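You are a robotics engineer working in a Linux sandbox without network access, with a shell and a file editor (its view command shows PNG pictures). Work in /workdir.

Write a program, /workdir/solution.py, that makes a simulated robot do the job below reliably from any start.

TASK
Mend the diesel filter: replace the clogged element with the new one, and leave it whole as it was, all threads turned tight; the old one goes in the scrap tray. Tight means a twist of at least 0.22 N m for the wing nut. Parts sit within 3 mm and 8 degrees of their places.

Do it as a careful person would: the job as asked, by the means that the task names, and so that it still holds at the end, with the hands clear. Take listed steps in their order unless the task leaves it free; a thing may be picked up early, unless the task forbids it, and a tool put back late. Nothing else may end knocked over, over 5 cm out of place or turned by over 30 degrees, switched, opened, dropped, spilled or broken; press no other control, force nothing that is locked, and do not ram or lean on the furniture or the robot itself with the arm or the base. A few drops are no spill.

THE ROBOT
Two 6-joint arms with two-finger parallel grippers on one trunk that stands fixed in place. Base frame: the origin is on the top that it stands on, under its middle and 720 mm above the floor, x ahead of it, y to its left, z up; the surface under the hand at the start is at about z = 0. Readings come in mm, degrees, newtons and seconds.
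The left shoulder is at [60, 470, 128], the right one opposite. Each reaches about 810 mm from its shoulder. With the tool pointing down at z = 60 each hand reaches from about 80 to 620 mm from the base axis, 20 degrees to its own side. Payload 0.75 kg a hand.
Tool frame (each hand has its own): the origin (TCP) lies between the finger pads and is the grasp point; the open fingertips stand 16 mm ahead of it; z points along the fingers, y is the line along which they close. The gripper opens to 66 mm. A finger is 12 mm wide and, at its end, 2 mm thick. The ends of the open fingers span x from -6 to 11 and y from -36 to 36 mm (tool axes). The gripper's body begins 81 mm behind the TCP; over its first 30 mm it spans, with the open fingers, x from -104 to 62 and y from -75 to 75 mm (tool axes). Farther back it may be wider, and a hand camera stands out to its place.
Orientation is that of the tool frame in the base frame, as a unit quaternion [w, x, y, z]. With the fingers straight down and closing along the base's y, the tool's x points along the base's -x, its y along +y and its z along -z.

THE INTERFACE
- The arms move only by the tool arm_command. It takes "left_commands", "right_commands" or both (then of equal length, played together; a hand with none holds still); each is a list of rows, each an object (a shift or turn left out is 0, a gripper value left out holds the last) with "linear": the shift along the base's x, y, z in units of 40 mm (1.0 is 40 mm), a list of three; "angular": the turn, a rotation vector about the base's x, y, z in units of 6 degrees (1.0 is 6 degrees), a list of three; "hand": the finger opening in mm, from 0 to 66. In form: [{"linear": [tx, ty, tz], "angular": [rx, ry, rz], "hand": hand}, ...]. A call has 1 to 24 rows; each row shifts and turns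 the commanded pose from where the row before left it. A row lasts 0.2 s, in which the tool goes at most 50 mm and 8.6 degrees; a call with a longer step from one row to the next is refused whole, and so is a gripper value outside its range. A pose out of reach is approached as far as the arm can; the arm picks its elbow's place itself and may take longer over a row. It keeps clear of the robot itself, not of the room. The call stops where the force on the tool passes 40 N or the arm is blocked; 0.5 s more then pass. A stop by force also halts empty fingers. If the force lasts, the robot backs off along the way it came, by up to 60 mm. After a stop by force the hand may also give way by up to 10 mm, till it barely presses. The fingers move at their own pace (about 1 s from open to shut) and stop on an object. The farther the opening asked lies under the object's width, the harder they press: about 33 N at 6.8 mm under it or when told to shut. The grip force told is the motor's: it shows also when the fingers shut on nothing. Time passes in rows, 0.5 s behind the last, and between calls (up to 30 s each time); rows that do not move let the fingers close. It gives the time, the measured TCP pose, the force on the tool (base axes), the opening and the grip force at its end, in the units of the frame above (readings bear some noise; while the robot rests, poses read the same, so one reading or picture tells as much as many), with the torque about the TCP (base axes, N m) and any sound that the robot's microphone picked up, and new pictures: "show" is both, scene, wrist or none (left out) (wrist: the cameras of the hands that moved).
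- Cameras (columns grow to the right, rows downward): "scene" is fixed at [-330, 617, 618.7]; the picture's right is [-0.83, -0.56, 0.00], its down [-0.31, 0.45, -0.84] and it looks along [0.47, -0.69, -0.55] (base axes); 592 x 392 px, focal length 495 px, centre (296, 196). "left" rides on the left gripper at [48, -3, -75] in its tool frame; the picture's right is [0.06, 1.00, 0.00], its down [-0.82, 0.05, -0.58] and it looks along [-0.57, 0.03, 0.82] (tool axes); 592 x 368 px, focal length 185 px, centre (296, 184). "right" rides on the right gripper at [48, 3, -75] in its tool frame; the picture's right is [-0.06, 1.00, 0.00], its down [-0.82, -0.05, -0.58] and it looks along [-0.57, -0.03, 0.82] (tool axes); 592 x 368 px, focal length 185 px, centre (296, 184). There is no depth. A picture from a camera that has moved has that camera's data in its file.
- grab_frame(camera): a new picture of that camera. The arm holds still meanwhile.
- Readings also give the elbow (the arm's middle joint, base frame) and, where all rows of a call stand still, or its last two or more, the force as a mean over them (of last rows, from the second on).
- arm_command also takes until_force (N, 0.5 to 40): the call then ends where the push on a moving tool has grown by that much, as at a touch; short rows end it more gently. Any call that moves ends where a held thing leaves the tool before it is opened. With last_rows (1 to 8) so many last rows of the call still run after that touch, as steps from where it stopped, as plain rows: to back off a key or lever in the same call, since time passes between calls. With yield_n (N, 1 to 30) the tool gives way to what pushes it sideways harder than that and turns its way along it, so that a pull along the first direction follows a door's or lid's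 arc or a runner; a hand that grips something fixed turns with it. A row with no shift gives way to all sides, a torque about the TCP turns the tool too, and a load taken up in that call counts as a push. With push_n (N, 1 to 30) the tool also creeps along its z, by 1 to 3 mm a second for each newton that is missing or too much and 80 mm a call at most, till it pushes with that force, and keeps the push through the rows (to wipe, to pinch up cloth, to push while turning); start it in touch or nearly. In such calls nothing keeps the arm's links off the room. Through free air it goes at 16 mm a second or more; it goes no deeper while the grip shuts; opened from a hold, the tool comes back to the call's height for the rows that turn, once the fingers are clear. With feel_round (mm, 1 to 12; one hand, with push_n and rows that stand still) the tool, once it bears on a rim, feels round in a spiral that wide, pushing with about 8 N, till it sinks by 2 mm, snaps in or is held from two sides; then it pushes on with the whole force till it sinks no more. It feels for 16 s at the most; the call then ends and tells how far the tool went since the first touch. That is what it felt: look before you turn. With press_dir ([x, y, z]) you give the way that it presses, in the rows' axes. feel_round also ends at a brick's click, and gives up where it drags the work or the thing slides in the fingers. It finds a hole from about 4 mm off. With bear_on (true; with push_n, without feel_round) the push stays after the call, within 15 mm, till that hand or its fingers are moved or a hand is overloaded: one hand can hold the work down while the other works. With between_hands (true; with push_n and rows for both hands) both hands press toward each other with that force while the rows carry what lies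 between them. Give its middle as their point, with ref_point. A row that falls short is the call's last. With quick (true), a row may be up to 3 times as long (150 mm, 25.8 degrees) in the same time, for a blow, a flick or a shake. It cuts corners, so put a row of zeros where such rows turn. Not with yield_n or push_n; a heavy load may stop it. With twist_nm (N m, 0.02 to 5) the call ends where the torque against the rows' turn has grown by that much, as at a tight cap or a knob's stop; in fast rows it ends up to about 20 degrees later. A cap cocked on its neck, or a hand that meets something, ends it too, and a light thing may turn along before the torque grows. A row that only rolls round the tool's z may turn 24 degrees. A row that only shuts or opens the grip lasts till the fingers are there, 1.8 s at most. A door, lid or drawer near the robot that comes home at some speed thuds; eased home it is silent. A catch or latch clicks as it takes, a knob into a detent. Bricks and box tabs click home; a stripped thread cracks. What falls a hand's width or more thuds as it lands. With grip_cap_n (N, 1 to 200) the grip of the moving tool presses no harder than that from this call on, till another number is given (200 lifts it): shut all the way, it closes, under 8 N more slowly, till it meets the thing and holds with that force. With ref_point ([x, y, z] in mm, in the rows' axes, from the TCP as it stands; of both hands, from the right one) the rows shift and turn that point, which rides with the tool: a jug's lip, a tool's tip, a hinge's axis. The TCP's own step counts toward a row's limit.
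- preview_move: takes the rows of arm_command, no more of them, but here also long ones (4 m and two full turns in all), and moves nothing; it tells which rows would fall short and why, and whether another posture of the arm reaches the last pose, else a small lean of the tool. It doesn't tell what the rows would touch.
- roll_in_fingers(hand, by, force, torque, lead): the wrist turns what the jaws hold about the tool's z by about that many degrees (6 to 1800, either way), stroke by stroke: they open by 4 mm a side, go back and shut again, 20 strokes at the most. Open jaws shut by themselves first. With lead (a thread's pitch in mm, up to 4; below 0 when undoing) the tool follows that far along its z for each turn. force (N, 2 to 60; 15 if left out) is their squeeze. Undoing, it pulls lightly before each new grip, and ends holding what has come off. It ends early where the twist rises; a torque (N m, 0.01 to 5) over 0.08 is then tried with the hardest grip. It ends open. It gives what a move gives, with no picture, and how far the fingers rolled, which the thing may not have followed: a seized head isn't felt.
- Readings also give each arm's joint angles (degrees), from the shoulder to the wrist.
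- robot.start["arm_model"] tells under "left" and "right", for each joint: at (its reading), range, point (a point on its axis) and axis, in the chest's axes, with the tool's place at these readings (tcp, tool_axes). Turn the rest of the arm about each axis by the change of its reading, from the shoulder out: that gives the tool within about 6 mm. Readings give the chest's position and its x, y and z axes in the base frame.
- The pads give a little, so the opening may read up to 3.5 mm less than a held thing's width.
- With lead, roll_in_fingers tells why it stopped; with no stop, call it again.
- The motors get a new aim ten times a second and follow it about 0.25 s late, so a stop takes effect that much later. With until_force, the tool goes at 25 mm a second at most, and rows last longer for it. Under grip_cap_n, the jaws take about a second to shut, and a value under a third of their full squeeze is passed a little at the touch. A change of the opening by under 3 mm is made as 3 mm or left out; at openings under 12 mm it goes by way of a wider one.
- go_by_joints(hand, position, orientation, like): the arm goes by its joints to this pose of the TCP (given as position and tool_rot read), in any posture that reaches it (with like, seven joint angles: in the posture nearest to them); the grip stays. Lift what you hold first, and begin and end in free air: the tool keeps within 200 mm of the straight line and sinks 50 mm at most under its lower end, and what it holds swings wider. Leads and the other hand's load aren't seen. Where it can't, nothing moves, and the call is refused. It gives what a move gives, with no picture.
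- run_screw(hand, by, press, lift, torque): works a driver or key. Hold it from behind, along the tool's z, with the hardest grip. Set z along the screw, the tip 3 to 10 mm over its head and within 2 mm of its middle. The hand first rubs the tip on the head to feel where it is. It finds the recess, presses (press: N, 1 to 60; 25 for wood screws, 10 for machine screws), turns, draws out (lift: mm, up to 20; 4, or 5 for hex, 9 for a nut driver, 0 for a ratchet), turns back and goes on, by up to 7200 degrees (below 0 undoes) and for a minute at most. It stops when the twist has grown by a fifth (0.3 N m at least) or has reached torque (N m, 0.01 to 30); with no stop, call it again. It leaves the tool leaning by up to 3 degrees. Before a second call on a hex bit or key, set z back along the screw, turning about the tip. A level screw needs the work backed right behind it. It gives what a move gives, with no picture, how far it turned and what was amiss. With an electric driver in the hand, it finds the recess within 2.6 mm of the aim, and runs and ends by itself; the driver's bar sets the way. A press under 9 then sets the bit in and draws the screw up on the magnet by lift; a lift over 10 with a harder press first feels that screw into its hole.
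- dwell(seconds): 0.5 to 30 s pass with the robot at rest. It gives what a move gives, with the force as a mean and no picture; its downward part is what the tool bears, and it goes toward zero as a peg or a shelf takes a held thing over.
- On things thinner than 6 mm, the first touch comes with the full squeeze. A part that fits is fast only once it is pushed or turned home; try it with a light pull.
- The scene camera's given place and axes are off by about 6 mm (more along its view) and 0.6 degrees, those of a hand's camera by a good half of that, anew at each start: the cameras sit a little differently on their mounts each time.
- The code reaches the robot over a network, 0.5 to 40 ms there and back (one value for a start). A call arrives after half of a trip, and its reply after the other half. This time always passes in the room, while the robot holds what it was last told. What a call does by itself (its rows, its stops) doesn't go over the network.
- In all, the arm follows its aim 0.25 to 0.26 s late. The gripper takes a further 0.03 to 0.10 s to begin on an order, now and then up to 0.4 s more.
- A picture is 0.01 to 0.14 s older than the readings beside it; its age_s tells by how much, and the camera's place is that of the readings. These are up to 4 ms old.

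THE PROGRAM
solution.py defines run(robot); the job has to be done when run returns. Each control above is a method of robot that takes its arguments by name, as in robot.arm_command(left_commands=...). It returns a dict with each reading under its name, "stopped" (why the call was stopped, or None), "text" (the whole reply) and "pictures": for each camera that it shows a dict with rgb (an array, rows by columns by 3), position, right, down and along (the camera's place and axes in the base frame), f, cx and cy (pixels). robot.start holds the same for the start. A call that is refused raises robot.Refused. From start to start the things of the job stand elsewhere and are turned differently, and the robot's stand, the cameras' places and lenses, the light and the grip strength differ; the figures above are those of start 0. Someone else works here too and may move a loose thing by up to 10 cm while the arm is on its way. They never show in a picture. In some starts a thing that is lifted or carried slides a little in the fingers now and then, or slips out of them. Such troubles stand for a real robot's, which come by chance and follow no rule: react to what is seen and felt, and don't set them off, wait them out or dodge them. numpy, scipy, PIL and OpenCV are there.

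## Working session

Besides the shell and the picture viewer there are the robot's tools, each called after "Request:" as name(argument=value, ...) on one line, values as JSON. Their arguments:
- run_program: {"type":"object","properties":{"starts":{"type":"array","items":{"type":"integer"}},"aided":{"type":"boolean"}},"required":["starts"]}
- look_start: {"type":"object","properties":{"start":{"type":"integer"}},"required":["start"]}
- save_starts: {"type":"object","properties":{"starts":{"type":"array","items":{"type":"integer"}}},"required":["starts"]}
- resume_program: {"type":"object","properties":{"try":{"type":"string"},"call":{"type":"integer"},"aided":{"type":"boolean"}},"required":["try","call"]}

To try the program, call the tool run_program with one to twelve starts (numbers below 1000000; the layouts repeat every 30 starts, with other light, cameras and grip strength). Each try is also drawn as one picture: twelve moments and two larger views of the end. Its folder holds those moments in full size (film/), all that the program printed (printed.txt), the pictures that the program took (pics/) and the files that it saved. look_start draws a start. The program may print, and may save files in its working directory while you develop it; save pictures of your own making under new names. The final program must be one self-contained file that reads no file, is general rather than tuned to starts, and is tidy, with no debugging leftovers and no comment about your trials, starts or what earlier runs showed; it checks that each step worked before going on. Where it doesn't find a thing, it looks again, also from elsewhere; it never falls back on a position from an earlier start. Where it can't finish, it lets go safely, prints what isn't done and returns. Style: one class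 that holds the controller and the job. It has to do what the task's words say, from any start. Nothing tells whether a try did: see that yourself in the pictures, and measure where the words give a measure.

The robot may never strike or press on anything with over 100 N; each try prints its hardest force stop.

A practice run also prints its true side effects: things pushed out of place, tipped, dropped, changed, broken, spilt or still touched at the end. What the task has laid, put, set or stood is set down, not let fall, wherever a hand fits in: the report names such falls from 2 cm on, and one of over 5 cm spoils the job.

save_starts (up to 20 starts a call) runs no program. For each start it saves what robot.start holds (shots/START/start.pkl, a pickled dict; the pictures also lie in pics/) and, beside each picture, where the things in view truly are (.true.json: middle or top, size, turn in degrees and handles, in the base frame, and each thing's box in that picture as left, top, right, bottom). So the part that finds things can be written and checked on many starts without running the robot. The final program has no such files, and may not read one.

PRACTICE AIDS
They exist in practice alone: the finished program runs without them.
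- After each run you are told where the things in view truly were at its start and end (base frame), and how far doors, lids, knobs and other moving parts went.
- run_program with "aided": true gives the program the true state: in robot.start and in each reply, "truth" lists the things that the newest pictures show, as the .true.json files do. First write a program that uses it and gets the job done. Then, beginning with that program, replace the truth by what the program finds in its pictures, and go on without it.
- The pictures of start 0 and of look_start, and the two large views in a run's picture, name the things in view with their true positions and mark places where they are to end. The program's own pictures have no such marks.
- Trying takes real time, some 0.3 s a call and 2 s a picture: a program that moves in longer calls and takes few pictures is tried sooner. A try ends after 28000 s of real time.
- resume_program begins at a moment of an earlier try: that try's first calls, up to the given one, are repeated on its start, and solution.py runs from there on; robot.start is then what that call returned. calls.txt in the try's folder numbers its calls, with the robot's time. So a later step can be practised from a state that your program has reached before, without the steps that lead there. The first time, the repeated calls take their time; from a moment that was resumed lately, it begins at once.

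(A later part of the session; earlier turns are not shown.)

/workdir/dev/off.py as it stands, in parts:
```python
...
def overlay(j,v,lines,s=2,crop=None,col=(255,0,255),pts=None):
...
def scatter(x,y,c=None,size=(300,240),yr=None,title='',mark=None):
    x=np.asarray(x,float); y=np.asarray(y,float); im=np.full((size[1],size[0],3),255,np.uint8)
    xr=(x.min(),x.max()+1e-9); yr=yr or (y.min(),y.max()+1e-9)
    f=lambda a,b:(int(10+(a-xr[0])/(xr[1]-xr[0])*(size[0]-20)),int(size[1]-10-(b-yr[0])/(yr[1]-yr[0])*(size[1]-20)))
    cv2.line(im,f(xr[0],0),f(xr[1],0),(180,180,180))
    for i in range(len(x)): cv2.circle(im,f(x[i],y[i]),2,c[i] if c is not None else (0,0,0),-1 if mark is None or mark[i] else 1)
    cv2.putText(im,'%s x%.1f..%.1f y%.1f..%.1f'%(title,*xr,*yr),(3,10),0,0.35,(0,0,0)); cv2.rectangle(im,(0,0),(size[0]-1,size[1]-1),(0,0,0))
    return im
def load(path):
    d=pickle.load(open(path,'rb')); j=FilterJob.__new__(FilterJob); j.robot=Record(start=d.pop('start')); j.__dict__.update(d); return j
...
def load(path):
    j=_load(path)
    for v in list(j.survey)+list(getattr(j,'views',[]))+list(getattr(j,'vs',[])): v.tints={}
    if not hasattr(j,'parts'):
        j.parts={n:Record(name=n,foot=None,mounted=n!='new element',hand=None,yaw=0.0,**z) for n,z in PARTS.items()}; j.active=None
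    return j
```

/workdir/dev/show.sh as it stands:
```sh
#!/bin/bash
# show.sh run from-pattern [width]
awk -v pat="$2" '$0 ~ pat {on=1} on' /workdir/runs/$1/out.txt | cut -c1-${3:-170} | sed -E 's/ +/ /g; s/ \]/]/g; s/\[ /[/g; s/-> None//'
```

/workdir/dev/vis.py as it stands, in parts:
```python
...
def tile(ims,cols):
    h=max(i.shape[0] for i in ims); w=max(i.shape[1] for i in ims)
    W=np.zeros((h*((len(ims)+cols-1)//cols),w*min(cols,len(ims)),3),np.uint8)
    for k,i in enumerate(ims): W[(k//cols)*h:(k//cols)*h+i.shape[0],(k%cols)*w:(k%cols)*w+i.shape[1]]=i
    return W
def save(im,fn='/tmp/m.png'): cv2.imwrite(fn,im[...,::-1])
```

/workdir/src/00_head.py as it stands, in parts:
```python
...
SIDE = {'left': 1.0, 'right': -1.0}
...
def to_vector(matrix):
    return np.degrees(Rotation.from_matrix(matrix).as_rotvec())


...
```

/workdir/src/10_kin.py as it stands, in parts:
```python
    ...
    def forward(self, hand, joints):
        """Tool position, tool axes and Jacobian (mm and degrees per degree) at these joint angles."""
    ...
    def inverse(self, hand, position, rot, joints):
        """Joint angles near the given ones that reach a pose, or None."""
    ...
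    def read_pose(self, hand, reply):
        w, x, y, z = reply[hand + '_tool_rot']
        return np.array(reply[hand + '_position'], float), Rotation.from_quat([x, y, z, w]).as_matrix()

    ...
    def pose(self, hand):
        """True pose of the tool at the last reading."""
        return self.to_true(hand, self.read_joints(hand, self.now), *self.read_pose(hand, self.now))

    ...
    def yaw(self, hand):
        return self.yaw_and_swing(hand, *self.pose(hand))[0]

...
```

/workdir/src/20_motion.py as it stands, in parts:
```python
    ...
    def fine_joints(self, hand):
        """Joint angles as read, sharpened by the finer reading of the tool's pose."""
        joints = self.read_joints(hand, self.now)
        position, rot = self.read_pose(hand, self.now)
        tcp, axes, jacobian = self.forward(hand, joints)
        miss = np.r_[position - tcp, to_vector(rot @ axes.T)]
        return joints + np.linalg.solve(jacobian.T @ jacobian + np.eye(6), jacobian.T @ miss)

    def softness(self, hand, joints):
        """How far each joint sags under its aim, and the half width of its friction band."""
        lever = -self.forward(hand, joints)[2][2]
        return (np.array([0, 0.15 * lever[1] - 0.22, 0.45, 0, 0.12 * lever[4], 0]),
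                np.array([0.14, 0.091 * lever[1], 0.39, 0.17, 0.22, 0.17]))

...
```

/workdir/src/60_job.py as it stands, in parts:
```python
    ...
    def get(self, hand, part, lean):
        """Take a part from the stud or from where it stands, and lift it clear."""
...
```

Request:
run_program(starts=[3,15,29,10], aided=true)

```text
start 3: the program ran to its end; ended at 862 s after 727 calls; force stops 0; side effects: none; picture: runs/036_start3/film.png
truly, at the start (base frame, mm): filter head middle [129.0, 31.0, 72.0], turned -101.0 degrees; new element middle [34.0, 212.0, 39.0], turned 145.0 degrees; filter cover middle [129.0, 31.0, 87.0], turned -101.0 degrees; copper washer middle [129.0, 31.0, 135.0], turned -101.0 degrees; wing nut middle [129.0, 31.0, 147.0], turned -101.0 degrees; scrap top [99.0, -169.0, 4.0], turned -80.0 degrees; leaflet middle [395.0, 74.0, 133.0], turned -80.0 degrees; scrap tray middle [99.0, -169.0, 18.0], turned -80.0 degrees; pebble middle [600.0, -127.0, 5.0], turned 53.0 degrees; filter board middle [34.0, 242.0, 11.0], turned -70.0 degrees
truly, at the end (base frame, mm): filter head middle [129.0, 35.0, 72.0], turned -101.0 degrees; filter cover middle [130.0, 35.0, 87.0], turned -101.0 degrees; copper washer middle [129.0, 35.0, 135.0], turned -103.0 degrees; wing nut middle [129.0, 35.0, 147.0], turned 6.0 degrees; clogged element middle [99.0, -171.0, 34.0], turned -146.0 degrees; scrap top [99.0, -169.0, 4.0], turned -80.0 degrees; scrap tray middle [99.0, -169.0, 18.0], turned -80.0 degrees; filter board middle [33.0, 242.0, 11.0], turned -70.0 degrees; leaflet middle [395.0, 74.0, 133.0], turned -80.0 degrees; thick short bolt middle [452.0, 469.0, 11.0], turned 67.0 degrees; thin short bolt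 middle [478.0, 505.0, 9.0], turned 105.0 degrees; pebble middle [561.0, -297.0, 4.0], turned -13.0 degrees

start 15: the program ran to its end; ended at 870 s after 776 calls; force stops 0; side effects: none; picture: runs/036_start15/film.png
truly, at the start (base frame, mm): filter head middle [236.0, 0.0, 72.0], turned -81.0 degrees; new element middle [138.0, 183.0, 39.0], turned -130.0 degrees; filter cover middle [236.0, 0.0, 87.0], turned -81.0 degrees; copper washer middle [236.0, 0.0, 135.0], turned -81.0 degrees; wing nut middle [236.0, 0.0, 147.0], turned -81.0 degrees; scrap top [115.0, -196.0, 4.0], turned -69.0 degrees; leaflet middle [467.0, -82.0, 133.0], turned -79.0 degrees; scrap tray middle [115.0, -196.0, 18.0], turned -69.0 degrees; filter board middle [96.0, 215.0, 11.0], turned -74.0 degrees
truly, at the end (base frame, mm): filter head middle [233.0, 8.0, 72.0], turned -80.0 degrees; filter cover middle [233.0, 9.0, 87.0], turned -81.0 degrees; copper washer middle [233.0, 9.0, 135.0], turned -91.0 degrees; wing nut middle [233.0, 8.0, 147.0], turned 2.0 degrees; clogged element middle [117.0, -196.0, 34.0], turned -71.0 degrees; scrap top [115.0, -196.0, 4.0], turned -69.0 degrees; scrap tray middle [115.0, -196.0, 18.0], turned -69.0 degrees; filter board middle [96.0, 215.0, 11.0], turned -74.0 degrees; leaflet middle [467.0, -82.0, 133.0], turned -79.0 degrees
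truly, parts that move: ball stud turns from 0 (shut) to 22 (open) degrees: -0 at the start, -0 to -0 on the way, -0 at the end

start 29: the program ran to its end; ended at 322 s after 250 calls; force stops 0; side effects: none; picture: runs/036_start29/film.png
truly, at the start (base frame, mm): filter head middle [135.0, 33.0, 72.0], turned 99.0 degrees; new element middle [123.0, -259.0, 39.0], turned -158.0 degrees; filter cover middle [135.0, 33.0, 87.0], turned 99.0 degrees; wing nut middle [135.0, 33.0, 147.0], turned 99.0 degrees; scrap tray middle [136.0, 253.0, 18.0], turned 61.0 degrees
truly, at the end (base frame, mm): filter head middle [135.0, 34.0, 72.0], turned 99.0 degrees; new element middle [123.0, -259.0, 39.0], turned -158.0 degrees; filter spring middle [135.0, 34.0, 110.0], turned 99.0 degrees; filter cover middle [-68.0, 146.0, 47.0], turned 83.0 degrees; copper washer middle [-21.0, 231.0, 2.0], turned 101.0 degrees; wing nut middle [219.0, 157.0, 11.0], turned -171.0 degrees; clogged element middle [135.0, 34.0, 70.0], turned 99.0 degrees; scrap top [136.0, 253.0, 4.0], turned 61.0 degrees; leaflet middle [-247.0, -34.0, 133.0], turned 108.0 degrees; scrap tray middle [136.0, 253.0, 18.0], turned 61.0 degrees; filter board middle [105.0, -200.0, 11.0], turned 92.0 degrees
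kw)
                                    ~^^^^^^
           ~~~~~~~~~~~~^^
Refused: row 1 steps farther than a row can; nothing moved

start 10: the program ran to its end; ended at 881 s after 720 calls; force stops 0; side effects: none; picture: runs/036_start10/film.png
truly, at the start (base frame, mm): filter head middle [231.0, -34.0, 72.0], turned -106.0 degrees; new element middle [76.0, 189.0, 39.0], turned 159.0 degrees; filter cover middle [231.0, -34.0, 87.0], turned -106.0 degrees; copper washer middle [231.0, -34.0, 135.0], turned -106.0 degrees; wing nut middle [231.0, -34.0, 147.0], turned -106.0 degrees; scrap top [53.0, -192.0, 4.0], turned -81.0 degrees; leaflet middle [471.0, -47.0, 133.0], turned -94.0 degrees; filter board middle [112.0, 179.0, 11.0], turned -91.0 degrees; scrap tray middle [53.0, -192.0, 18.0], turned -81.0 degrees
truly, at the end (base frame, mm): filter head middle [231.0, -34.0, 72.0], turned -106.0 degrees; new element middle [231.0, -33.0, 70.0], turned 177.0 degrees; filter spring middle [231.0, -32.0, 110.0], turned -108.0 degrees; filter cover middle [231.0, -33.0, 87.0], turned -102.0 degrees; copper washer middle [335.0, -163.0, 2.0], turned -112.0 degrees; wing nut middle [250.0, -205.0, 11.0], turned 145.0 degrees; clogged element middle [57.0, -184.0, 34.0], turned -102.0 degrees; scrap top [53.0, -192.0, 4.0], turned -81.0 degrees; leaflet middle [471.0, -47.0, 133.0], turned -94.0 degrees; scrap tray middle [53.0, -192.0, 18.0], turned -81.0 degrees; filter board middle [112.0, 179.0, 11.0], turned -91.0 degrees; pebble middle [611.0, -347.0, 4.0], turned -13.0 degrees; thick short bolt middle [502.0, 419.0, 11.0], turned 67.0 degrees; thin short bolt middle [528.0, 455.0, 9.0], turned 105.0 degrees; tile chip middle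 [647.0, -380.0, 4.0], turned 42.0 degrees
the wing nut has left the fingers; looking again
the fingers did not shut on the washer; looking again
the fingers did not shut on the washer; looking again
the fingers did not shut on the washer; looking again
the fingers did not shut on the washer; looking again
the fingers did not shut on the washer; looking again
run
    try: j.run()
         ~~~~~^^
  File "solution.py", line 1256, in run
    self.persist(self.mount, name)
    ~~~~~~~~~~~~^^^^^^^^^^^^^^^^^^
  File "solution.py", line 1247, in persist
    raise Trouble('the %s could not be handled' % name)
<run_path>.Trouble: the washer could not be handled
```

```bash
cd /workdir; echo == 10; dev/show.sh 036_start10 'nut_is_free' 330 | grep -v -E '^ *(fit_stud|turn_nut|> grip_nut|grip_nut|File|r = f|try)' | head -32 | cut -c1-250; echo ...; dev/show.sh 036_start10 'mount .washer' 200 | grep -v view | head -24; echo == 29; grep -B12 -A22 Traceback runs/036_start29/out.txt | cut -c1-200 | grep -v '[~^]^'; grep -c MISHAP runs/036*/out.txt
```

```text
== 10
 nut_is_free (right) -> False | n2 at [228.98 -35.46 163.97] F [2.6, 5.7, 0.0] w 42.8 g 23
 view 27 call 172 tcp [229.38 -35.85 162.85] | head [231, -34, 72] y-106 t0; new [76, 189, 39] y159 t0; cover [231, -34, 87] y-106 t0; washer [231, -34, 136] y-106 t0; nut [231, -34, 153] y7 t0
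 wing_direction ([228.85 -34.25 142.42]) -> (7.88, 0.87) 
 poise (right, [228.85 -34.25 164.92], R)  | n8 at [228.49 -33.47 163.87] F [-0.4, 0.9, 2.1] w 57.7 g 0 miss [-0.36 0.78 -1.05]
 shut_on (right, wing nut)  | n1 at [228.69 -33.45 163.47] F [-1.0, -3.8, 2.3] w 42.5 g 23
 nut_is_free (right) -> True | n1 at [228.87 -35.39 167.67] F [0.5, 1.0, -1.4] w 42.5 g 22
 > set_down (right, [248. -204. 0.], R) [call 184, 240 s]
 view 28 call 188 tcp [248.65 -204.04 189.09] | head [231, -34, 72] y-106 t0; new [76, 189, 39] y159 t0; cover [231, -34, 87] y-106 t0; washer [231, -34, 136] y-106 t0; nut [252, -203, 178] y142 t0
 fit_held (view, wing nut) -> ([-2.41 0.41 21.62], [0.01 0. -1.], 0.93) 
> recover (wing nut) [call 190, 247 s]
MISHAP the wing nut has left the fingers
 > search (right, wing nut) [call 192, 252 s]
 view 29 call 195 tcp [254.85 -212.76 194.45] | head [231, -34, 72] y-106 t0; new [76, 189, 39] y159 t0; cover [231, -34, 87] y-106 t0; washer [231, -34, 136] y-106 t0; nut [250, -205, 11] y145 t0
 view 30 call 198 tcp [254.93 -197.2 193.92] | head [231, -34, 72] y-106 t0; new [76, 189, 39] y159 t0; cover [231, -34, 87] y-106 t0; washer [231, -34, 136] y-106 t0; nut [250, -205, 11] y145 t0
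 view 31 call 201 tcp [241.36 -200.81 194.78] | head [231, -34, 72] y-106 t0; new [76, 189, 39] y159 t0; cover [231, -34, 87] y-106 t0; washer [231, -34, 136] y-106 t0; nut [250, -205, 11] y145 t0
 spot_part (wing nut, [248.04 -207.38 0.], 130) -> ([248.04 -203.88 0.], 0.81) 
 spot_part (wing nut, [248.04 -207.38 9.], 130) -> ([248.74 -203.88 9.], 0.69) 
 wing_direction ([248.04 -203.88 0.]) -> (-35.30, 0.50) 
> strip (wing nut) [call 201, 265 s]
> strip (washer) [call 201, 265 s]
 plan_parking (washer) -> (right, 0, [332. -168. 0.], R) 
 > take_off (right, washer, 0) [call 201, 265 s]
 view 32 call 204 tcp [230.99 -32.24 194.35] | head [231, -34, 72] y-106 t0; new [76, 189, 39] y159 t0; cover [231, -34, 87] y-106 t0; washer [231, -34, 136] y-106 t0; nut [250, -205, 11] y145 t0
 > grasp (right, washer, R) [call 204, 270 s]
 poise (right, [228.81 -34.14 159.], R)  | n10 at [229.31 -32.13 160.63] F [0.6, 1.0, 2.5] w 40.0 g 0 miss [0.5 2.02 1.63]
 sink (right, 150.00) -> False | n1 at [229.34 -33.43 148.63] F [0.6, 0.9, 2.7] w 40.0 g 0
 shut_on (right, washer)  | n1 at [229.45 -33.52 148.13] F [-1.2, -2.3, 3.2] w 22.9 g 23
 > set_down (right, [332. -168. 0.], R) [call 217, 286 s]
 view 33 call 220 tcp [332.55 -166.53 194.62] | head [231, -34, 72] y-106 t0; new [76, 189, 39] y159 t0; cover [231, -34, 87] y-106 t0; washer [334, -167, 180] y-115 t0; nut [250, -205, 11] y145 t0
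 fit_held (view, washer) -> ([0.23 0.26 14.62], [-0.02 0. -1.], 0.92) 
 sink (right, 2.62) -> True | n8 at [332.89 -166.54 18.64] F [-3.0, -2.9, 10.1] w 22.0 g 23
 let_go (right)  | n2 at [335.06 -163.68 22.88] F [-1.4, -0.2, -1.2] w 40.0 g 0
...
> mount (washer) [call 569, 677 s]
 > fetch (right, washer, 0) [call 569, 677 s]
 spot_part (washer, [332.8 -166.29 0.], 8) -> ([334.2 -163.49 0.], 0.87) 
 fit_part (washer, [334.2 -163.49 0.]) -> ([334.78 -163.16 0.], 1.00) 
 > grasp (right, washer, R) [call 574, 683 s]
 poise (right, [334.78 -163.16 25.], R)  | n10 at [334.53 -163.29 25.3] F [0.2, 0.1, 2.9] w 40.0 g 0 miss [-0.24 -0.12 0.3]
 sink (right, 21.00) -> False | n1 at [333.87 -163.45 20.49] F [1.2, 0.7, 2.3] w 40.0 g 0
 sink (right, 11.00) -> True | n3 at [332.78 -163.94 18.78] F [0.1, 0.1, 8.2] w 40.0 g 0
> recover (washer) [call 590, 699 s]
MISHAP the fingers did not shut on the washer
 > search (right, washer) [call 592, 705 s]
 spot_part (washer, [334.78 -163.16 0.], 130) -> ([333.38 -162.46 0.], 0.87) 
 spot_part (washer, [334.78 -163.16 9.], 130) -> ([333.38 -162.46 9.], 0.84) 
> mount (washer) [call 601, 718 s]
 > fetch (right, washer, 0) [call 601, 718 s]
 spot_part (washer, [333.38 -162.46 0.], 8) -> ([334.08 -163.86 0.], 0.88) 
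 fit_part (washer, [334.08 -163.86 0.]) -> ([334.83 -163.15 0.], 1.00) 
 > grasp (right, washer, R) [call 605, 724 s]
 poise (right, [334.83 -163.15 25.], R)  | n8 at [334.43 -162.89 25.61] F [-1.2, -0.6, 1.2] w 40.0 g 0 miss [-0.4 0.26 0.61]
 sink (right, 21.00) -> False | n2 at [334.77 -162.66 20.52] F [0.6, 0.3, 2.2] w 40.0 g 0
 sink (right, 11.00) -> True | n3 at [335.28 -162.15 18.71] F [-0.2, 0.2, 12.4] w 40.0 g 0
> recover (washer) [call 620, 740 s]
MISHAP the fingers did not shut on the washer
 > search (right, washer) [call 622, 746 s]
== 29
  > set_down (left, [-76. 144.   0.], R) [call 232, 304 s]
    view 32 call 236 tcp [-78.03 143.76 222.76] | head [135, 34, 72] y99 t0; new [123, -259, 39] y-158 t0; spring [135, 34, 110] y99 t0; cover [-72, 147, 199] y83 t0; washer [-21, 231, 2] y101 t0; nut
    fit_held (view, cover) -> ([ 0.99 -0.25 68.84], [ 0.01  0.   -1.  ], 0.69) 
    sink (left, 56.82) -> True | n5 at [-75.23 141.54  71.12] F [1.0, 1.1, 10.2] w 57.5 g 32
    let_go (left) -> None | n2 at [-75.27 141.5   71.01] F [-1.6, -5.1, -1.0] w 66.0 g 0
> strip (spring) [call 245, 317 s]
  plan_parking (spring) -> (left, 0, [ 44. 144.   0.], R) 
  > take_off (left, spring, 0) [call 245, 317 s]
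      !! call 247 ["left hand out of reach, approached as far as the arm can: row 1 (row 1: the arm would meet the robot's body; short by 10.0 mm and 1.0 degrees)"]
    view 33 call 249 tcp [-63.75 137.17 191.61] | head [135, 34, 72] y99 t0; new [123, -259, 39] y-158 t0; cover [-68, 146, 47] y83 t0; washer [-21, 231, 2] y101 t0; nut [219, 157, 11] y-171 t0; clo [
    fit_stud ([129.49  33.36]) -> ([128.18  32.92], 1.00) 
    > grasp (left, spring, R) [call 249, 322 s]
Traceback (most recent call last):
  File "solution.py", line 1335, in run
    try: j.run()
  File "solution.py", line 1253, in run
    self.persist(self.strip, name)
  File "solution.py", line 1243, in persist
    return step(self.parts[name])
  File "solution.py", line 1313, in g
    try: r = f(s, *a, **kw)
  File "solution.py", line 1193, in strip
    self.get(hand, part, lean)
  File "solution.py", line 1186, in get
    self.take_off(hand, part, lean)
  File "solution.py", line 1313, in g
    try: r = f(s, *a, **kw)
  File "solution.py", line 1177, in take_off
    self.grasp(hand, part, rot)
runs/036_start10/out.txt:6
runs/036_start15/out.txt:0
runs/036_start29/out.txt:0
runs/036_start3/out.txt:0
```

```bash
cd /workdir && cat > /tmp/a.py <<'E'
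exec(open('/workdir/dev/off.py').read())
j=load('runs/036_start10/state.pkl')
for t in j.trace[186:193]: print(t['n'],t['tool'],t['rows'],t.get('time_s'),t.get('right_position'),t.get('right_gripper_width'),t.get('right_gripper_force'),t.get('stopped'),[k for k in t if 'sound' in k])
print(j.trace[190].keys())
j=load('runs/036_start29/state.pkl')
for t in j.trace[233:250]:
    if 'left_position' in t:
        j.now=t; print(t['n'],t['tool'],t['rows'],j.pose('left')[0],'%.0f'%j.yaw('left'),t['left_joint angles'],t.get('stopped'))
for r in ('036_start3','036_start15','036_start10'):
    j=load('runs/%s/state.pkl'%r); T=j.trace; tot={}
    last=0
    for t in T:
        k=(t['stack'][0] if t['stack'] else '')+(' pic' if t['tool']=='grab_frame' else ''); k='pics' if 'pic' in k[-4:] else k
        a=tot.setdefault(k,[0,0,0]); a[0]+=1; a[1]+=t['real']; a[2]+=t.get('time_s',last)-last; last=t.get('time_s',last)
    print(r,{k:(v[0],int(v[1]),int(v[2])) for k,v in tot.items()})
E
python3 /tmp/a.py; sed -n 186,192p runs/036_start10/calls.txt
```

```text
187 arm_command 1 243.6 [249.7, -201.5, 186.0] 42.5 23.4 None []
188 grab_frame 0 None None None None None []
189 arm_command 8 245.9 [248.4, -205.8, 45.7] 8.7 0.1 stopped in row 8 (right hand): the held thing left the tool; the commanded pose is now the measured one []
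190 arm_command 1 246.6 [248.3, -205.9, 45.7] 0.0 16.1 None []
191 arm_command 1 247.9 [248.3, -205.9, 45.7] 58.0 0.1 None []
192 arm_command 17 251.8 [249.8, -201.7, 189.9] 58.0 0.1 None []
193 arm_command 16 255.5 [255.8, -210.0, 191.4] 66.0 0.1 None []
dict_keys(['stopped', 'time_s', 'left_position', 'left_tool_rot', 'left_force', 'left_mean force', 'left_ft_torque', 'left_gripper_width', 'left_gripper_force', 'left_joint angles', 'left_elbow', 'right_position', 'right_tool_rot', 'right_force', 'right_mean force', 'right_ft_torque', 'right_gripper_width', 'right_gripper_force', 'right_joint angles', 'right_elbow', "right joints allow a turn about the tool's z of", 'chest position', 'chest axes', 'n', 'tool', 'real', 'rows', 'aims', 'stack'])
234 arm_command 10 [-78.13 143.76 222.76] -98 [113.9, -1.0, 0.0, 92.3, -1.2, 86.5, 20.4] None
235 arm_command 1 [-78.03 143.76 222.76] -97 [113.9, -1.0, 0.0, 92.3, -1.2, 86.5, 20.5] None
237 arm_command 7 [-76.68 143.36  93.84] -98 [113.4, 4.8, 0.0, 110.6, -0.8, 62.9, 19.6] None
238 arm_command 4 [-74.86 142.64  74.54] -98 [113.3, 6.7, 0.0, 112.2, -1.2, 59.8, 19.8] None
239 arm_command 1 [-74.94 142.24  73.43] -98 [113.3, 6.8, 0.0, 112.2, -1.2, 59.6, 19.8] None
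240 arm_command 1 [-75.13 142.14  72.45] -98 [113.3, 7.0, 0.0, 112.2, -1.2, 59.5, 19.8] None
241 arm_command 1 [-75.26 141.55  71.22] -98 [113.3, 7.1, 0.0, 112.3, -1.2, 59.3, 19.8] None
242 arm_command 1 [-75.26 141.55  71.12] -98 [113.3, 7.1, 0.0, 112.3, -1.2, 59.3, 19.7] None
243 arm_command 1 [-75.23 141.54  71.12] -98 [113.3, 7.1, 0.0, 112.3, -1.2, 59.2, 19.7] None
244 arm_command 1 [-75.28 141.3   71.01] -98 [113.2, 7.1, 0.0, 112.4, -0.9, 59.0, 19.4] None
245 arm_command 1 [-75.27 141.5   71.01] -97 [113.2, 7.1, 0.0, 112.4, -0.9, 59.0, 19.8] None
246 arm_command 15 [-74.63 142.63 188.99] -97 [113.1, 0.0, 0.0, 97.6, -1.0, 81.2, 19.7] None
247 arm_command 10 [-63.67 137.37 191.21] -96 [111.4, -0.1, 0.0, 97.2, -1.4, 81.3, 19.1] None
248 arm_command 1 [-63.75 137.17 191.61] -97 [111.4, -0.1, 0.0, 97.1, -1.4, 81.3, 19.0] None
036_start3 {'survey_table()': (42, 71, 75), 'pics': (61, 55, 0), 'strip(wing nut)': (128, 244, 185), 'strip(washer)': (21, 32, 29), 'strip(cover)': (27, 50, 42), 'strip(spring)': (25, 42, 32), 'scrap(old element)': (26, 49, 38), 'mount(new element)': (61, 97, 72), 'mount(spring)': (55, 74, 62), 'mount(cover)': (58, 81, 63), 'mount(washer)': (42, 57, 48), 'fasten(wing nut)': (179, 300, 205), '': (2, 3, 4)}
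036_start15 {'survey_table()': (42, 68, 73), 'pics': (64, 57, 0), 'strip(wing nut)': (134, 242, 185), 'strip(washer)': (21, 33, 27), 'strip(cover)': (27, 42, 37), 'strip(spring)': (29, 43, 37), 'scrap(old element)': (29, 49, 39), 'mount(new element)': (57, 95, 68), 'mount(spring)': (89, 105, 86), 'mount(cover)': (71, 100, 77), 'mount(washer)': (42, 50, 44), 'fasten(wing nut)': (169, 283, 186), '': (2, 3, 4)}
036_start10 {'survey_table()': (42, 69, 73), 'pics': (71, 63, 0), 'strip(wing nut)': (119, 226, 173), 'recover(wing nut)': (8, 15, 18), 'strip(washer)': (29, 38, 34), 'strip(cover)': (33, 54, 44), 'strip(spring)': (31, 49, 37), 'scrap(old element)': (34, 54, 45), 'mount(new element)': (88, 128, 98), 'mount(spring)': (53, 72, 61), 'mount(cover)': (81, 117, 89), 'mount(washer)': (91, 95, 108), 'recover(washer)': (40, 76, 95)}
186 242.9 s arm_command
187 243.6 s arm_command
188 243.6 s grab_frame
189 245.9 s arm_command
190 246.6 s arm_command
191 247.9 s arm_command
192 251.8 s arm_command
```

View /workdir/runs/036_start29/film.png

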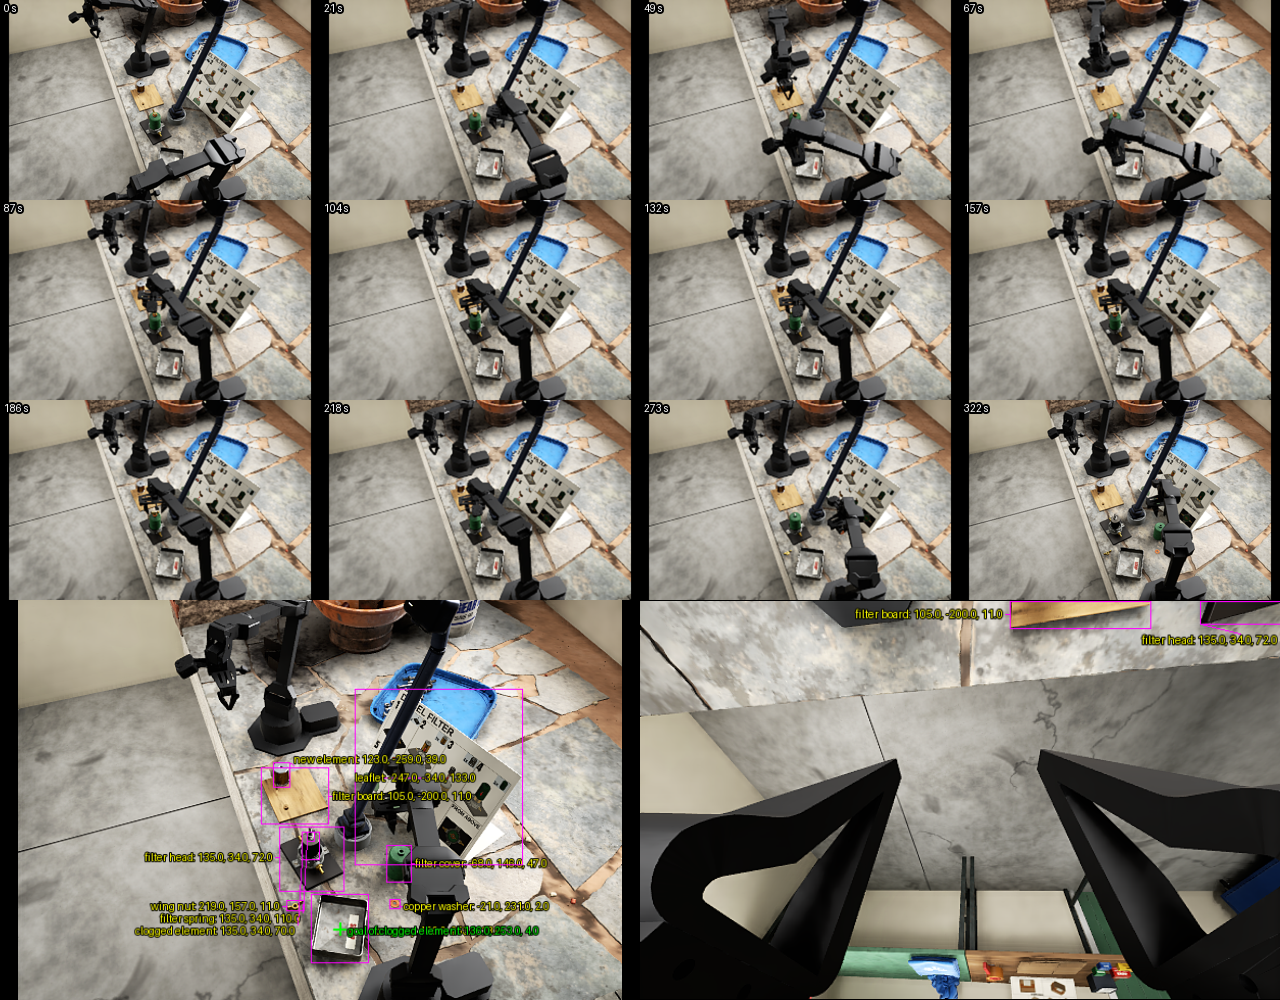

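```bash
cd /workdir && cat > /tmp/a.py <<'E'
exec(open('/workdir/dev/off.py').read())
j=load('runs/036_start29/state.pkl')
ims=[]
for v in [j.survey[i] for i in (1,3,4,11,12)]+[j.views[33]]:
    z=np.linspace(0,420,30); L=[]
    im=None
    for a,col in ((0,(255,0,0)),(10,(255,255,0)),(20,(0,255,0)),(30,(0,255,255))):
        P=np.c_[-z*np.tan(np.radians(a)),0*z,z]; P=P[((P-v.position)@v.rot[:,2])>20]
        w=Record(**v.__dict__); 
        if im is not None: w.rgb=im
        im=overlay(j,w,[P] if len(P)>1 else [],s=1,col=col)
    ims.append(im)
save(tile(ims,3))
E
python3 /tmp/a.py
cat > /tmp/b.py <<'E'
exec(open('/workdir/dev/off.py').read())
for r in ('036_start3','036_start15','036_start10','036_start29'):
    j=load('runs/%s/state.pkl'%r); T=[t for t in j.trace if 'time_s' in t]
    for h in SIDE:
        rows=[]; prev=None
        for t,nx in zip(T[4:],T[5:]):
            j.now=t; q=j.fine_joints(h); aim=nx['aims'][h]
            a=j.inverse(h,*aim,q)
            if a is None: continue
            if prev is not None and abs(t[h+'_force'][2])<6:
                d=q-prev; lever=-j.forward(h,q)[2][2]
                rows.append(np.r_[q-a,d,lever,j.softness(h,q)[0],j.softness(h,q)[1]])
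            prev=q
        R=np.array(rows); out=''
        for k in range(6):
            m=(np.abs(R[:,6+k])>0.3)&(np.abs(R[:,k])<3)
            if m.sum()<6: continue
            s=np.sign(R[m,6+k]); e=R[m,k]-R[m,18+k]; A=np.c_[np.ones(m.sum()),-s*R[m,24+k]]
            w=np.ones(len(e))
            for _ in range(5):
                x=np.linalg.lstsq(A*w[:,None],e*w,rcond=None)[0]; res=e-A@x; w=1/np.sqrt(1+(res/0.1)**2)
            out+=' | j%d %+.2f x%.2f ~%.2f'%(k+1,x[0],x[1],np.median(np.abs(res)))
        print(r[4:],h[0],out)
E
python3 /tmp/b.py
```

```text
start3 l  | j1 +0.04 x0.09 ~0.10 | j2 +0.11 x1.03 ~0.11 | j3 -0.01 x1.18 ~0.18 | j4 -0.05 x-0.24 ~0.11 | j5 +0.06 x0.85 ~0.19 | j6 -0.22 x1.53 ~0.19
start3 r  | j1 +0.04 x0.75 ~0.10 | j2 +0.07 x0.97 ~0.16 | j3 -0.01 x1.12 ~0.20 | j4 -0.07 x0.23 ~0.12 | j5 +0.10 x0.91 ~0.20 | j6 +0.09 x0.15 ~0.13
start15 l  | j1 -0.02 x0.30 ~0.10 | j2 +0.10 x1.03 ~0.12 | j3 -0.10 x1.10 ~0.20 | j4 -0.00 x-0.03 ~0.05 | j5 +0.14 x0.83 ~0.23 | j6 +0.15 x1.55 ~0.21
start15 r  | j1 -0.00 x0.34 ~0.07 | j2 +0.14 x1.01 ~0.09 | j3 -0.06 x1.33 ~0.14 | j4 -0.12 x0.19 ~0.06 | j5 +0.10 x0.93 ~0.12 | j6 -0.09 x0.39 ~0.14
start10 l  | j1 +0.50 x-0.47 ~0.25 | j2 +0.79 x0.77 ~0.21 | j3 -0.92 x1.70 ~0.62 | j4 -0.16 x0.09 ~0.08 | j5 +0.38 x0.87 ~0.50 | j6 +0.63 x-0.99 ~0.15
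start10 r  | j1 -0.13 x0.89 ~0.14 | j2 -0.20 x1.15 ~0.19 | j3 -0.42 x0.93 ~0.31 | j4 +0.06 x-0.32 ~0.25 | j5 +0.03 x0.82 ~0.20 | j6 -0.01 x0.63 ~0.22
start29 l  | j1 +0.05 x-0.05 ~0.13 | j2 +0.04 x1.01 ~0.10 | j3 +0.00 x1.29 ~0.14 | j4 -0.08 x0.10 ~0.09 | j5 +0.03 x0.49 ~0.16 | j6 +0.11 x1.05 ~0.14
start29 r  | j1 +0.07 x1.46 ~0.11 | j2 -0.06 x0.97 ~0.08 | j3 +0.09 x0.94 ~0.18 | j4 -0.09 x0.69 ~0.08 | j5 +0.06 x0.51 ~0.12 | j6 -0.04 x0.91 ~0.08
```

View /tmp/m.png

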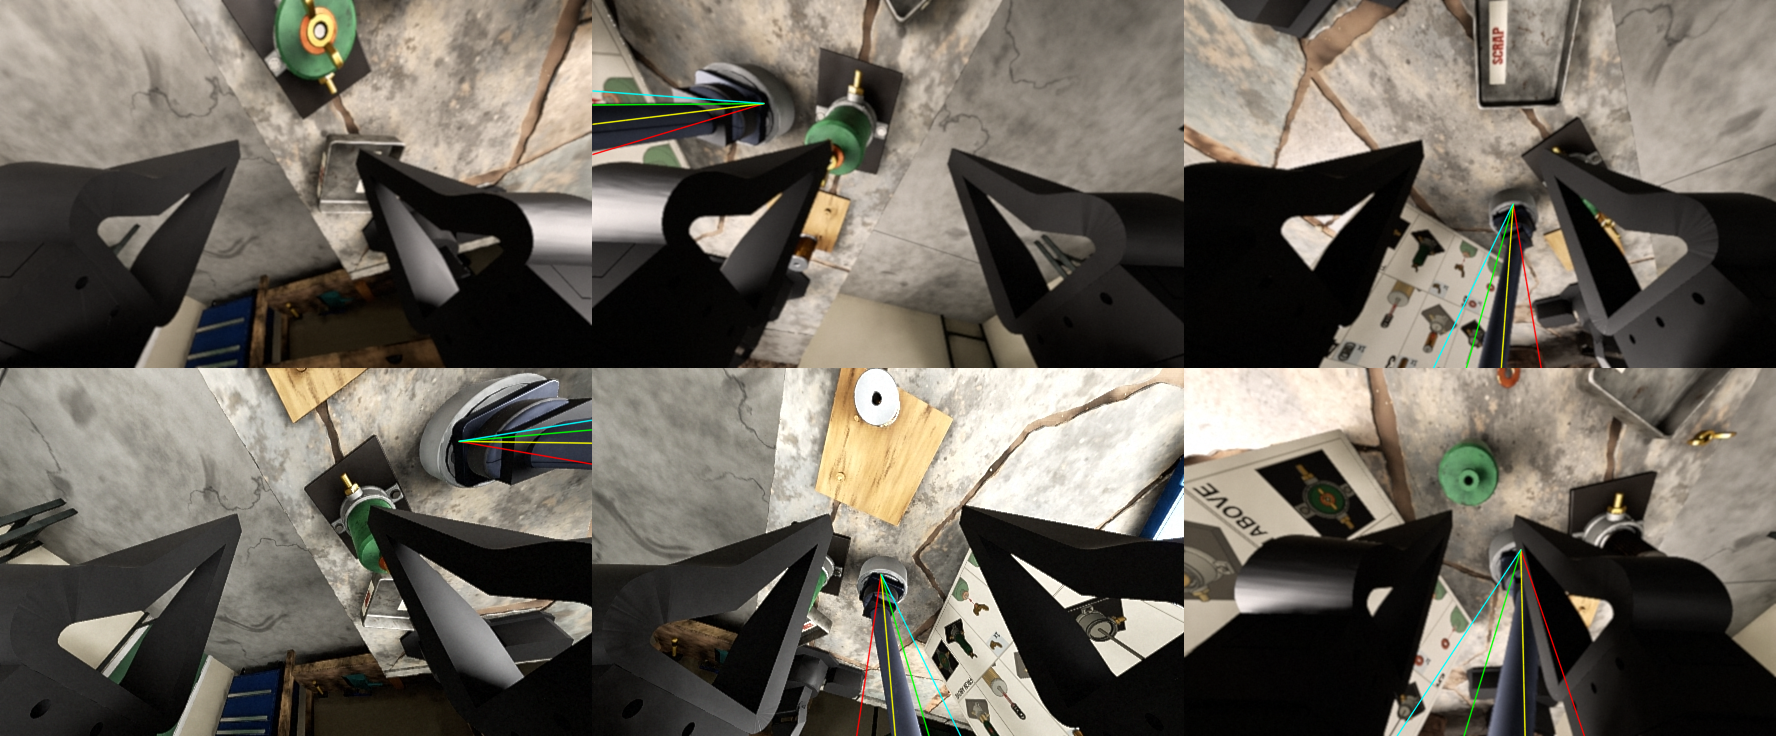

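```bash
cd /workdir && head -12 runs/036_start10/calls.txt; head -8 runs/036_start10/out.txt | cut -c1-250; cat > /tmp/b.py <<'E'
exec(open('/workdir/dev/off.py').read())
j=load('runs/036_start10/state.pkl'); T=[t for t in j.trace if 'time_s' in t]
for h in SIDE:
  for t,nx in zip(T[:-1],T[1:]):
    if t['n']<8 or t['n'] in (20,21,40,41,186,189,190,192,193,196,199,202,600):
        j.now=t; aim=nx['aims'][h]
        if aim is not None: print(h,t['n'],t['tool'],np.array(t[h+'_position']),'read-aim',np.array(t[h+'_position'])-aim[0],to_vector(j.read_pose(h,t)[1]@aim[1].T),t['stopped'])
E
python3 /tmp/b.py
```

```text
1 2.4 s arm_command
2 3.1 s go_by_joints
3 4.4 s arm_command
4 5.2 s go_by_joints
5 6.9 s arm_command
6 7.6 s arm_command
7 7.6 s grab_frame
8 10.3 s arm_command
9 11.0 s arm_command
10 11.0 s grab_frame
11 14.2 s arm_command
12 14.9 s arm_command
> survey_table () [call 0, 0 s]
survey_table  -> 0.24 
> find_things () [call 58, 73 s]
  spot_filter () -> [228.68 -33.47] 
  spot_tray ([ -80. -420.], (450, 840)) -> ({'middle': array([  52.5, -190. ]), 'yaw': 99}, 0.56) 
> strip (wing nut) [call 58, 73 s]
  plan_parking (wing nut) -> (right, 0, [ 248. -204.    0.], R) 
  > unscrew_nut (right) [call 58, 73 s]
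left 1 arm_command [232.6 335.8 295.3] read-aim [-0.28 -0.95 -2.71] [0.54 0.48 0.17] None
left 2 go_by_joints [231.8 337.  300.2] read-aim [-0.8  1.2 -5.1] [0.46 0.69 0.  ] None
left 3 arm_command [231.9 336.9 300.6] read-aim [-0.7  1.1 -4.7] [0.46 0.57 0.  ] None
left 4 go_by_joints [232.  336.9 300.7] read-aim [-0.6  1.1 -4.6] [0.46 0.57 0.  ] None
left 5 arm_command [169.3 159.  269.2] read-aim [-1.4  1.7 -5.9] [ 1.4   0.66 -0.28] None
left 6 arm_command [169.6 158.5 269.4] read-aim [-1.1  1.2 -5.7] [ 1.29  0.66 -0.17] None
left 20 arm_command [109.4 277.6 215.6] read-aim [-0.5 -2.3 -1.8] [0.88 0.29 0.01] None
left 21 arm_command [109.6 277.9 215.3] read-aim [-0.3 -2.  -2.1] [0.77 0.28 0.01] None
left 41 arm_command [231.9 330.4 295.9] read-aim [-2.3 -5.2 -6.1] [0.71 0.84 0.07] None
left 186 arm_command [231.2 330.7 297.7] read-aim [-3.  -4.9 -4.3] [0.6  0.5  0.07] None
left 189 arm_command [231.2 330.7 297.7] read-aim [-3.  -4.9 -4.3] [0.6  0.5  0.07] stopped in row 8 (right hand): the held thing left the tool; the commanded pose is now the measured one
left 190 arm_command [231.2 330.7 297.7] read-aim [-3.  -4.9 -4.3] [0.6  0.5  0.07] None
left 192 arm_command [231.2 330.7 297.7] read-aim [-3.  -4.9 -4.3] [0.6  0.5  0.07] None
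left 193 arm_command [231.2 330.7 297.7] read-aim [-3.  -4.9 -4.3] [0.6  0.5  0.07] None
left 196 arm_command [231.2 330.7 297.7] read-aim [-3.  -4.9 -4.3] [0.6  0.5  0.07] None
left 199 arm_command [231.2 330.7 297.7] read-aim [-3.  -4.9 -4.3] [0.6  0.5  0.07] None
left 202 arm_command [231.2 330.7 297.7] read-aim [-3.  -4.9 -4.3] [0.6  0.5  0.07] None
left 600 arm_command [227.7 326.2 293.3] read-aim [-2.5 -8.  -4.7] [0.7  0.64 0.21] None
right 2 go_by_joints [ 337.4 -246.1  272.1] read-aim [ 0.51  0.41 -6.76] [-0.72  0.89  0.05] None
right 3 arm_command [ 234.  -333.   294.5] read-aim [ 0.51  4.51 -3.56] [-0.34  0.41  0.23] None
right 4 go_by_joints [ 233.1 -333.6  299.3] read-aim [-0.9 -0.6 -5.2] [-0.34  0.57 -0.  ] None
right 5 arm_command [ 233.4 -333.4  299.8] read-aim [-0.6 -0.4 -4.7] [-0.34  0.57 -0.  ] None
right 6 arm_command [ 233.6 -333.4  300.4] read-aim [-0.4 -0.4 -4.1] [-0.34  0.57 -0.  ] None
right 20 arm_command [ 233.8 -333.   301.4] read-aim [-0.2  0.  -3.1] [-0.34  0.46  0.11] None
right 21 arm_command [ 233.8 -333.   301.4] read-aim [-0.2  0.  -3.1] [-0.34  0.46  0.11] None
right 41 arm_command [170.  -70.5 214.1] read-aim [ 0.3 -1.1 -7.5] [-0.88  0.33 -0.63] None
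right 186 arm_command [ 250.  -201.   186.5] read-aim [ 0.7  0.9 -7.4] [-1.28  0.93  0.45] None
right 189 arm_command [ 248.4 -205.8   45.7] read-aim [0. 0. 0.] [0. 0. 0.] stopped in row 8 (right hand): the held thing left the tool; the commanded pose is now the measured one
right 190 arm_command [ 248.3 -205.9   45.7] read-aim [-0.1 -0.1  0. ] [-0.05  0.1   0.  ] None
right 192 arm_command [ 249.8 -201.7  189.9] read-aim [-0.2  1.9 -8. ] [-1.02  0.64  0.2 ] None
right 193 arm_command [ 255.8 -210.   191.4] read-aim [ 0.9  3.4 -2.3] [-1.65  0.04  0.6 ] None
right 196 arm_command [ 255.8 -194.9  191.4] read-aim [-0.1 -1.1 -0.6] [-0.01 -0.01 -0.08] None
right 199 arm_command [ 242.5 -198.1  191.8] read-aim [ 3.4  4.1 -1.9] [-0.89  1.56 -0.39] None
right 202 arm_command [230.9 -29.4 190. ] read-aim [ 1.9 -0.  -2.5] [0.1  0.02 0.05] None
right 600 arm_command [ 329.1 -153.5  190.9] read-aim [ 3.2  3.6 -6.6] [-1.39  1.77 -0.52] None
```

```bash
cd /workdir && cat > /tmp/b.py <<'E'
exec(open('/workdir/dev/off.py').read())
ims=[]
for r,h in (('036_start3','left'),('036_start15','left'),('036_start15','right'),('036_start29','left')):
    j=load('runs/%s/state.pkl'%r); T=[t for t in j.trace if 'time_s' in t]
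    rows=[]; prev=None
    for t,nx in zip(T[4:],T[5:]):
        j.now=t; q=j.fine_joints(h); aim=nx['aims'][h]
        a=j.inverse(h,*aim,q)
        if a is None: continue
        if prev is not None and t['rows'] and abs(t[h+'_force'][2])<5 and np.abs(a-pa).max()>0.02 and t[h+'_gripper_force']<10:
            rows.append(np.r_[q-a-j.softness(h,q)[0],q-prev,a-pa,t['rows']])
        prev=q; pa=a
    R=np.array(rows)
    for k in range(6):
        d=R[:,12+k]; ims.append(scatter(np.sign(d)*np.log10(1+np.abs(d)/0.1),R[:,k],c=[(255,0,0) if n==1 else (0,0,255) for n in R[:,-1]],yr=(-1.2,1.2) if k in(1,2,4,5) else (-.6,.6),title='j%d'%(k+1),size=(280,230)))
save(tile(ims,6))
E
python3 /tmp/b.py
```

```text
(no output)
```

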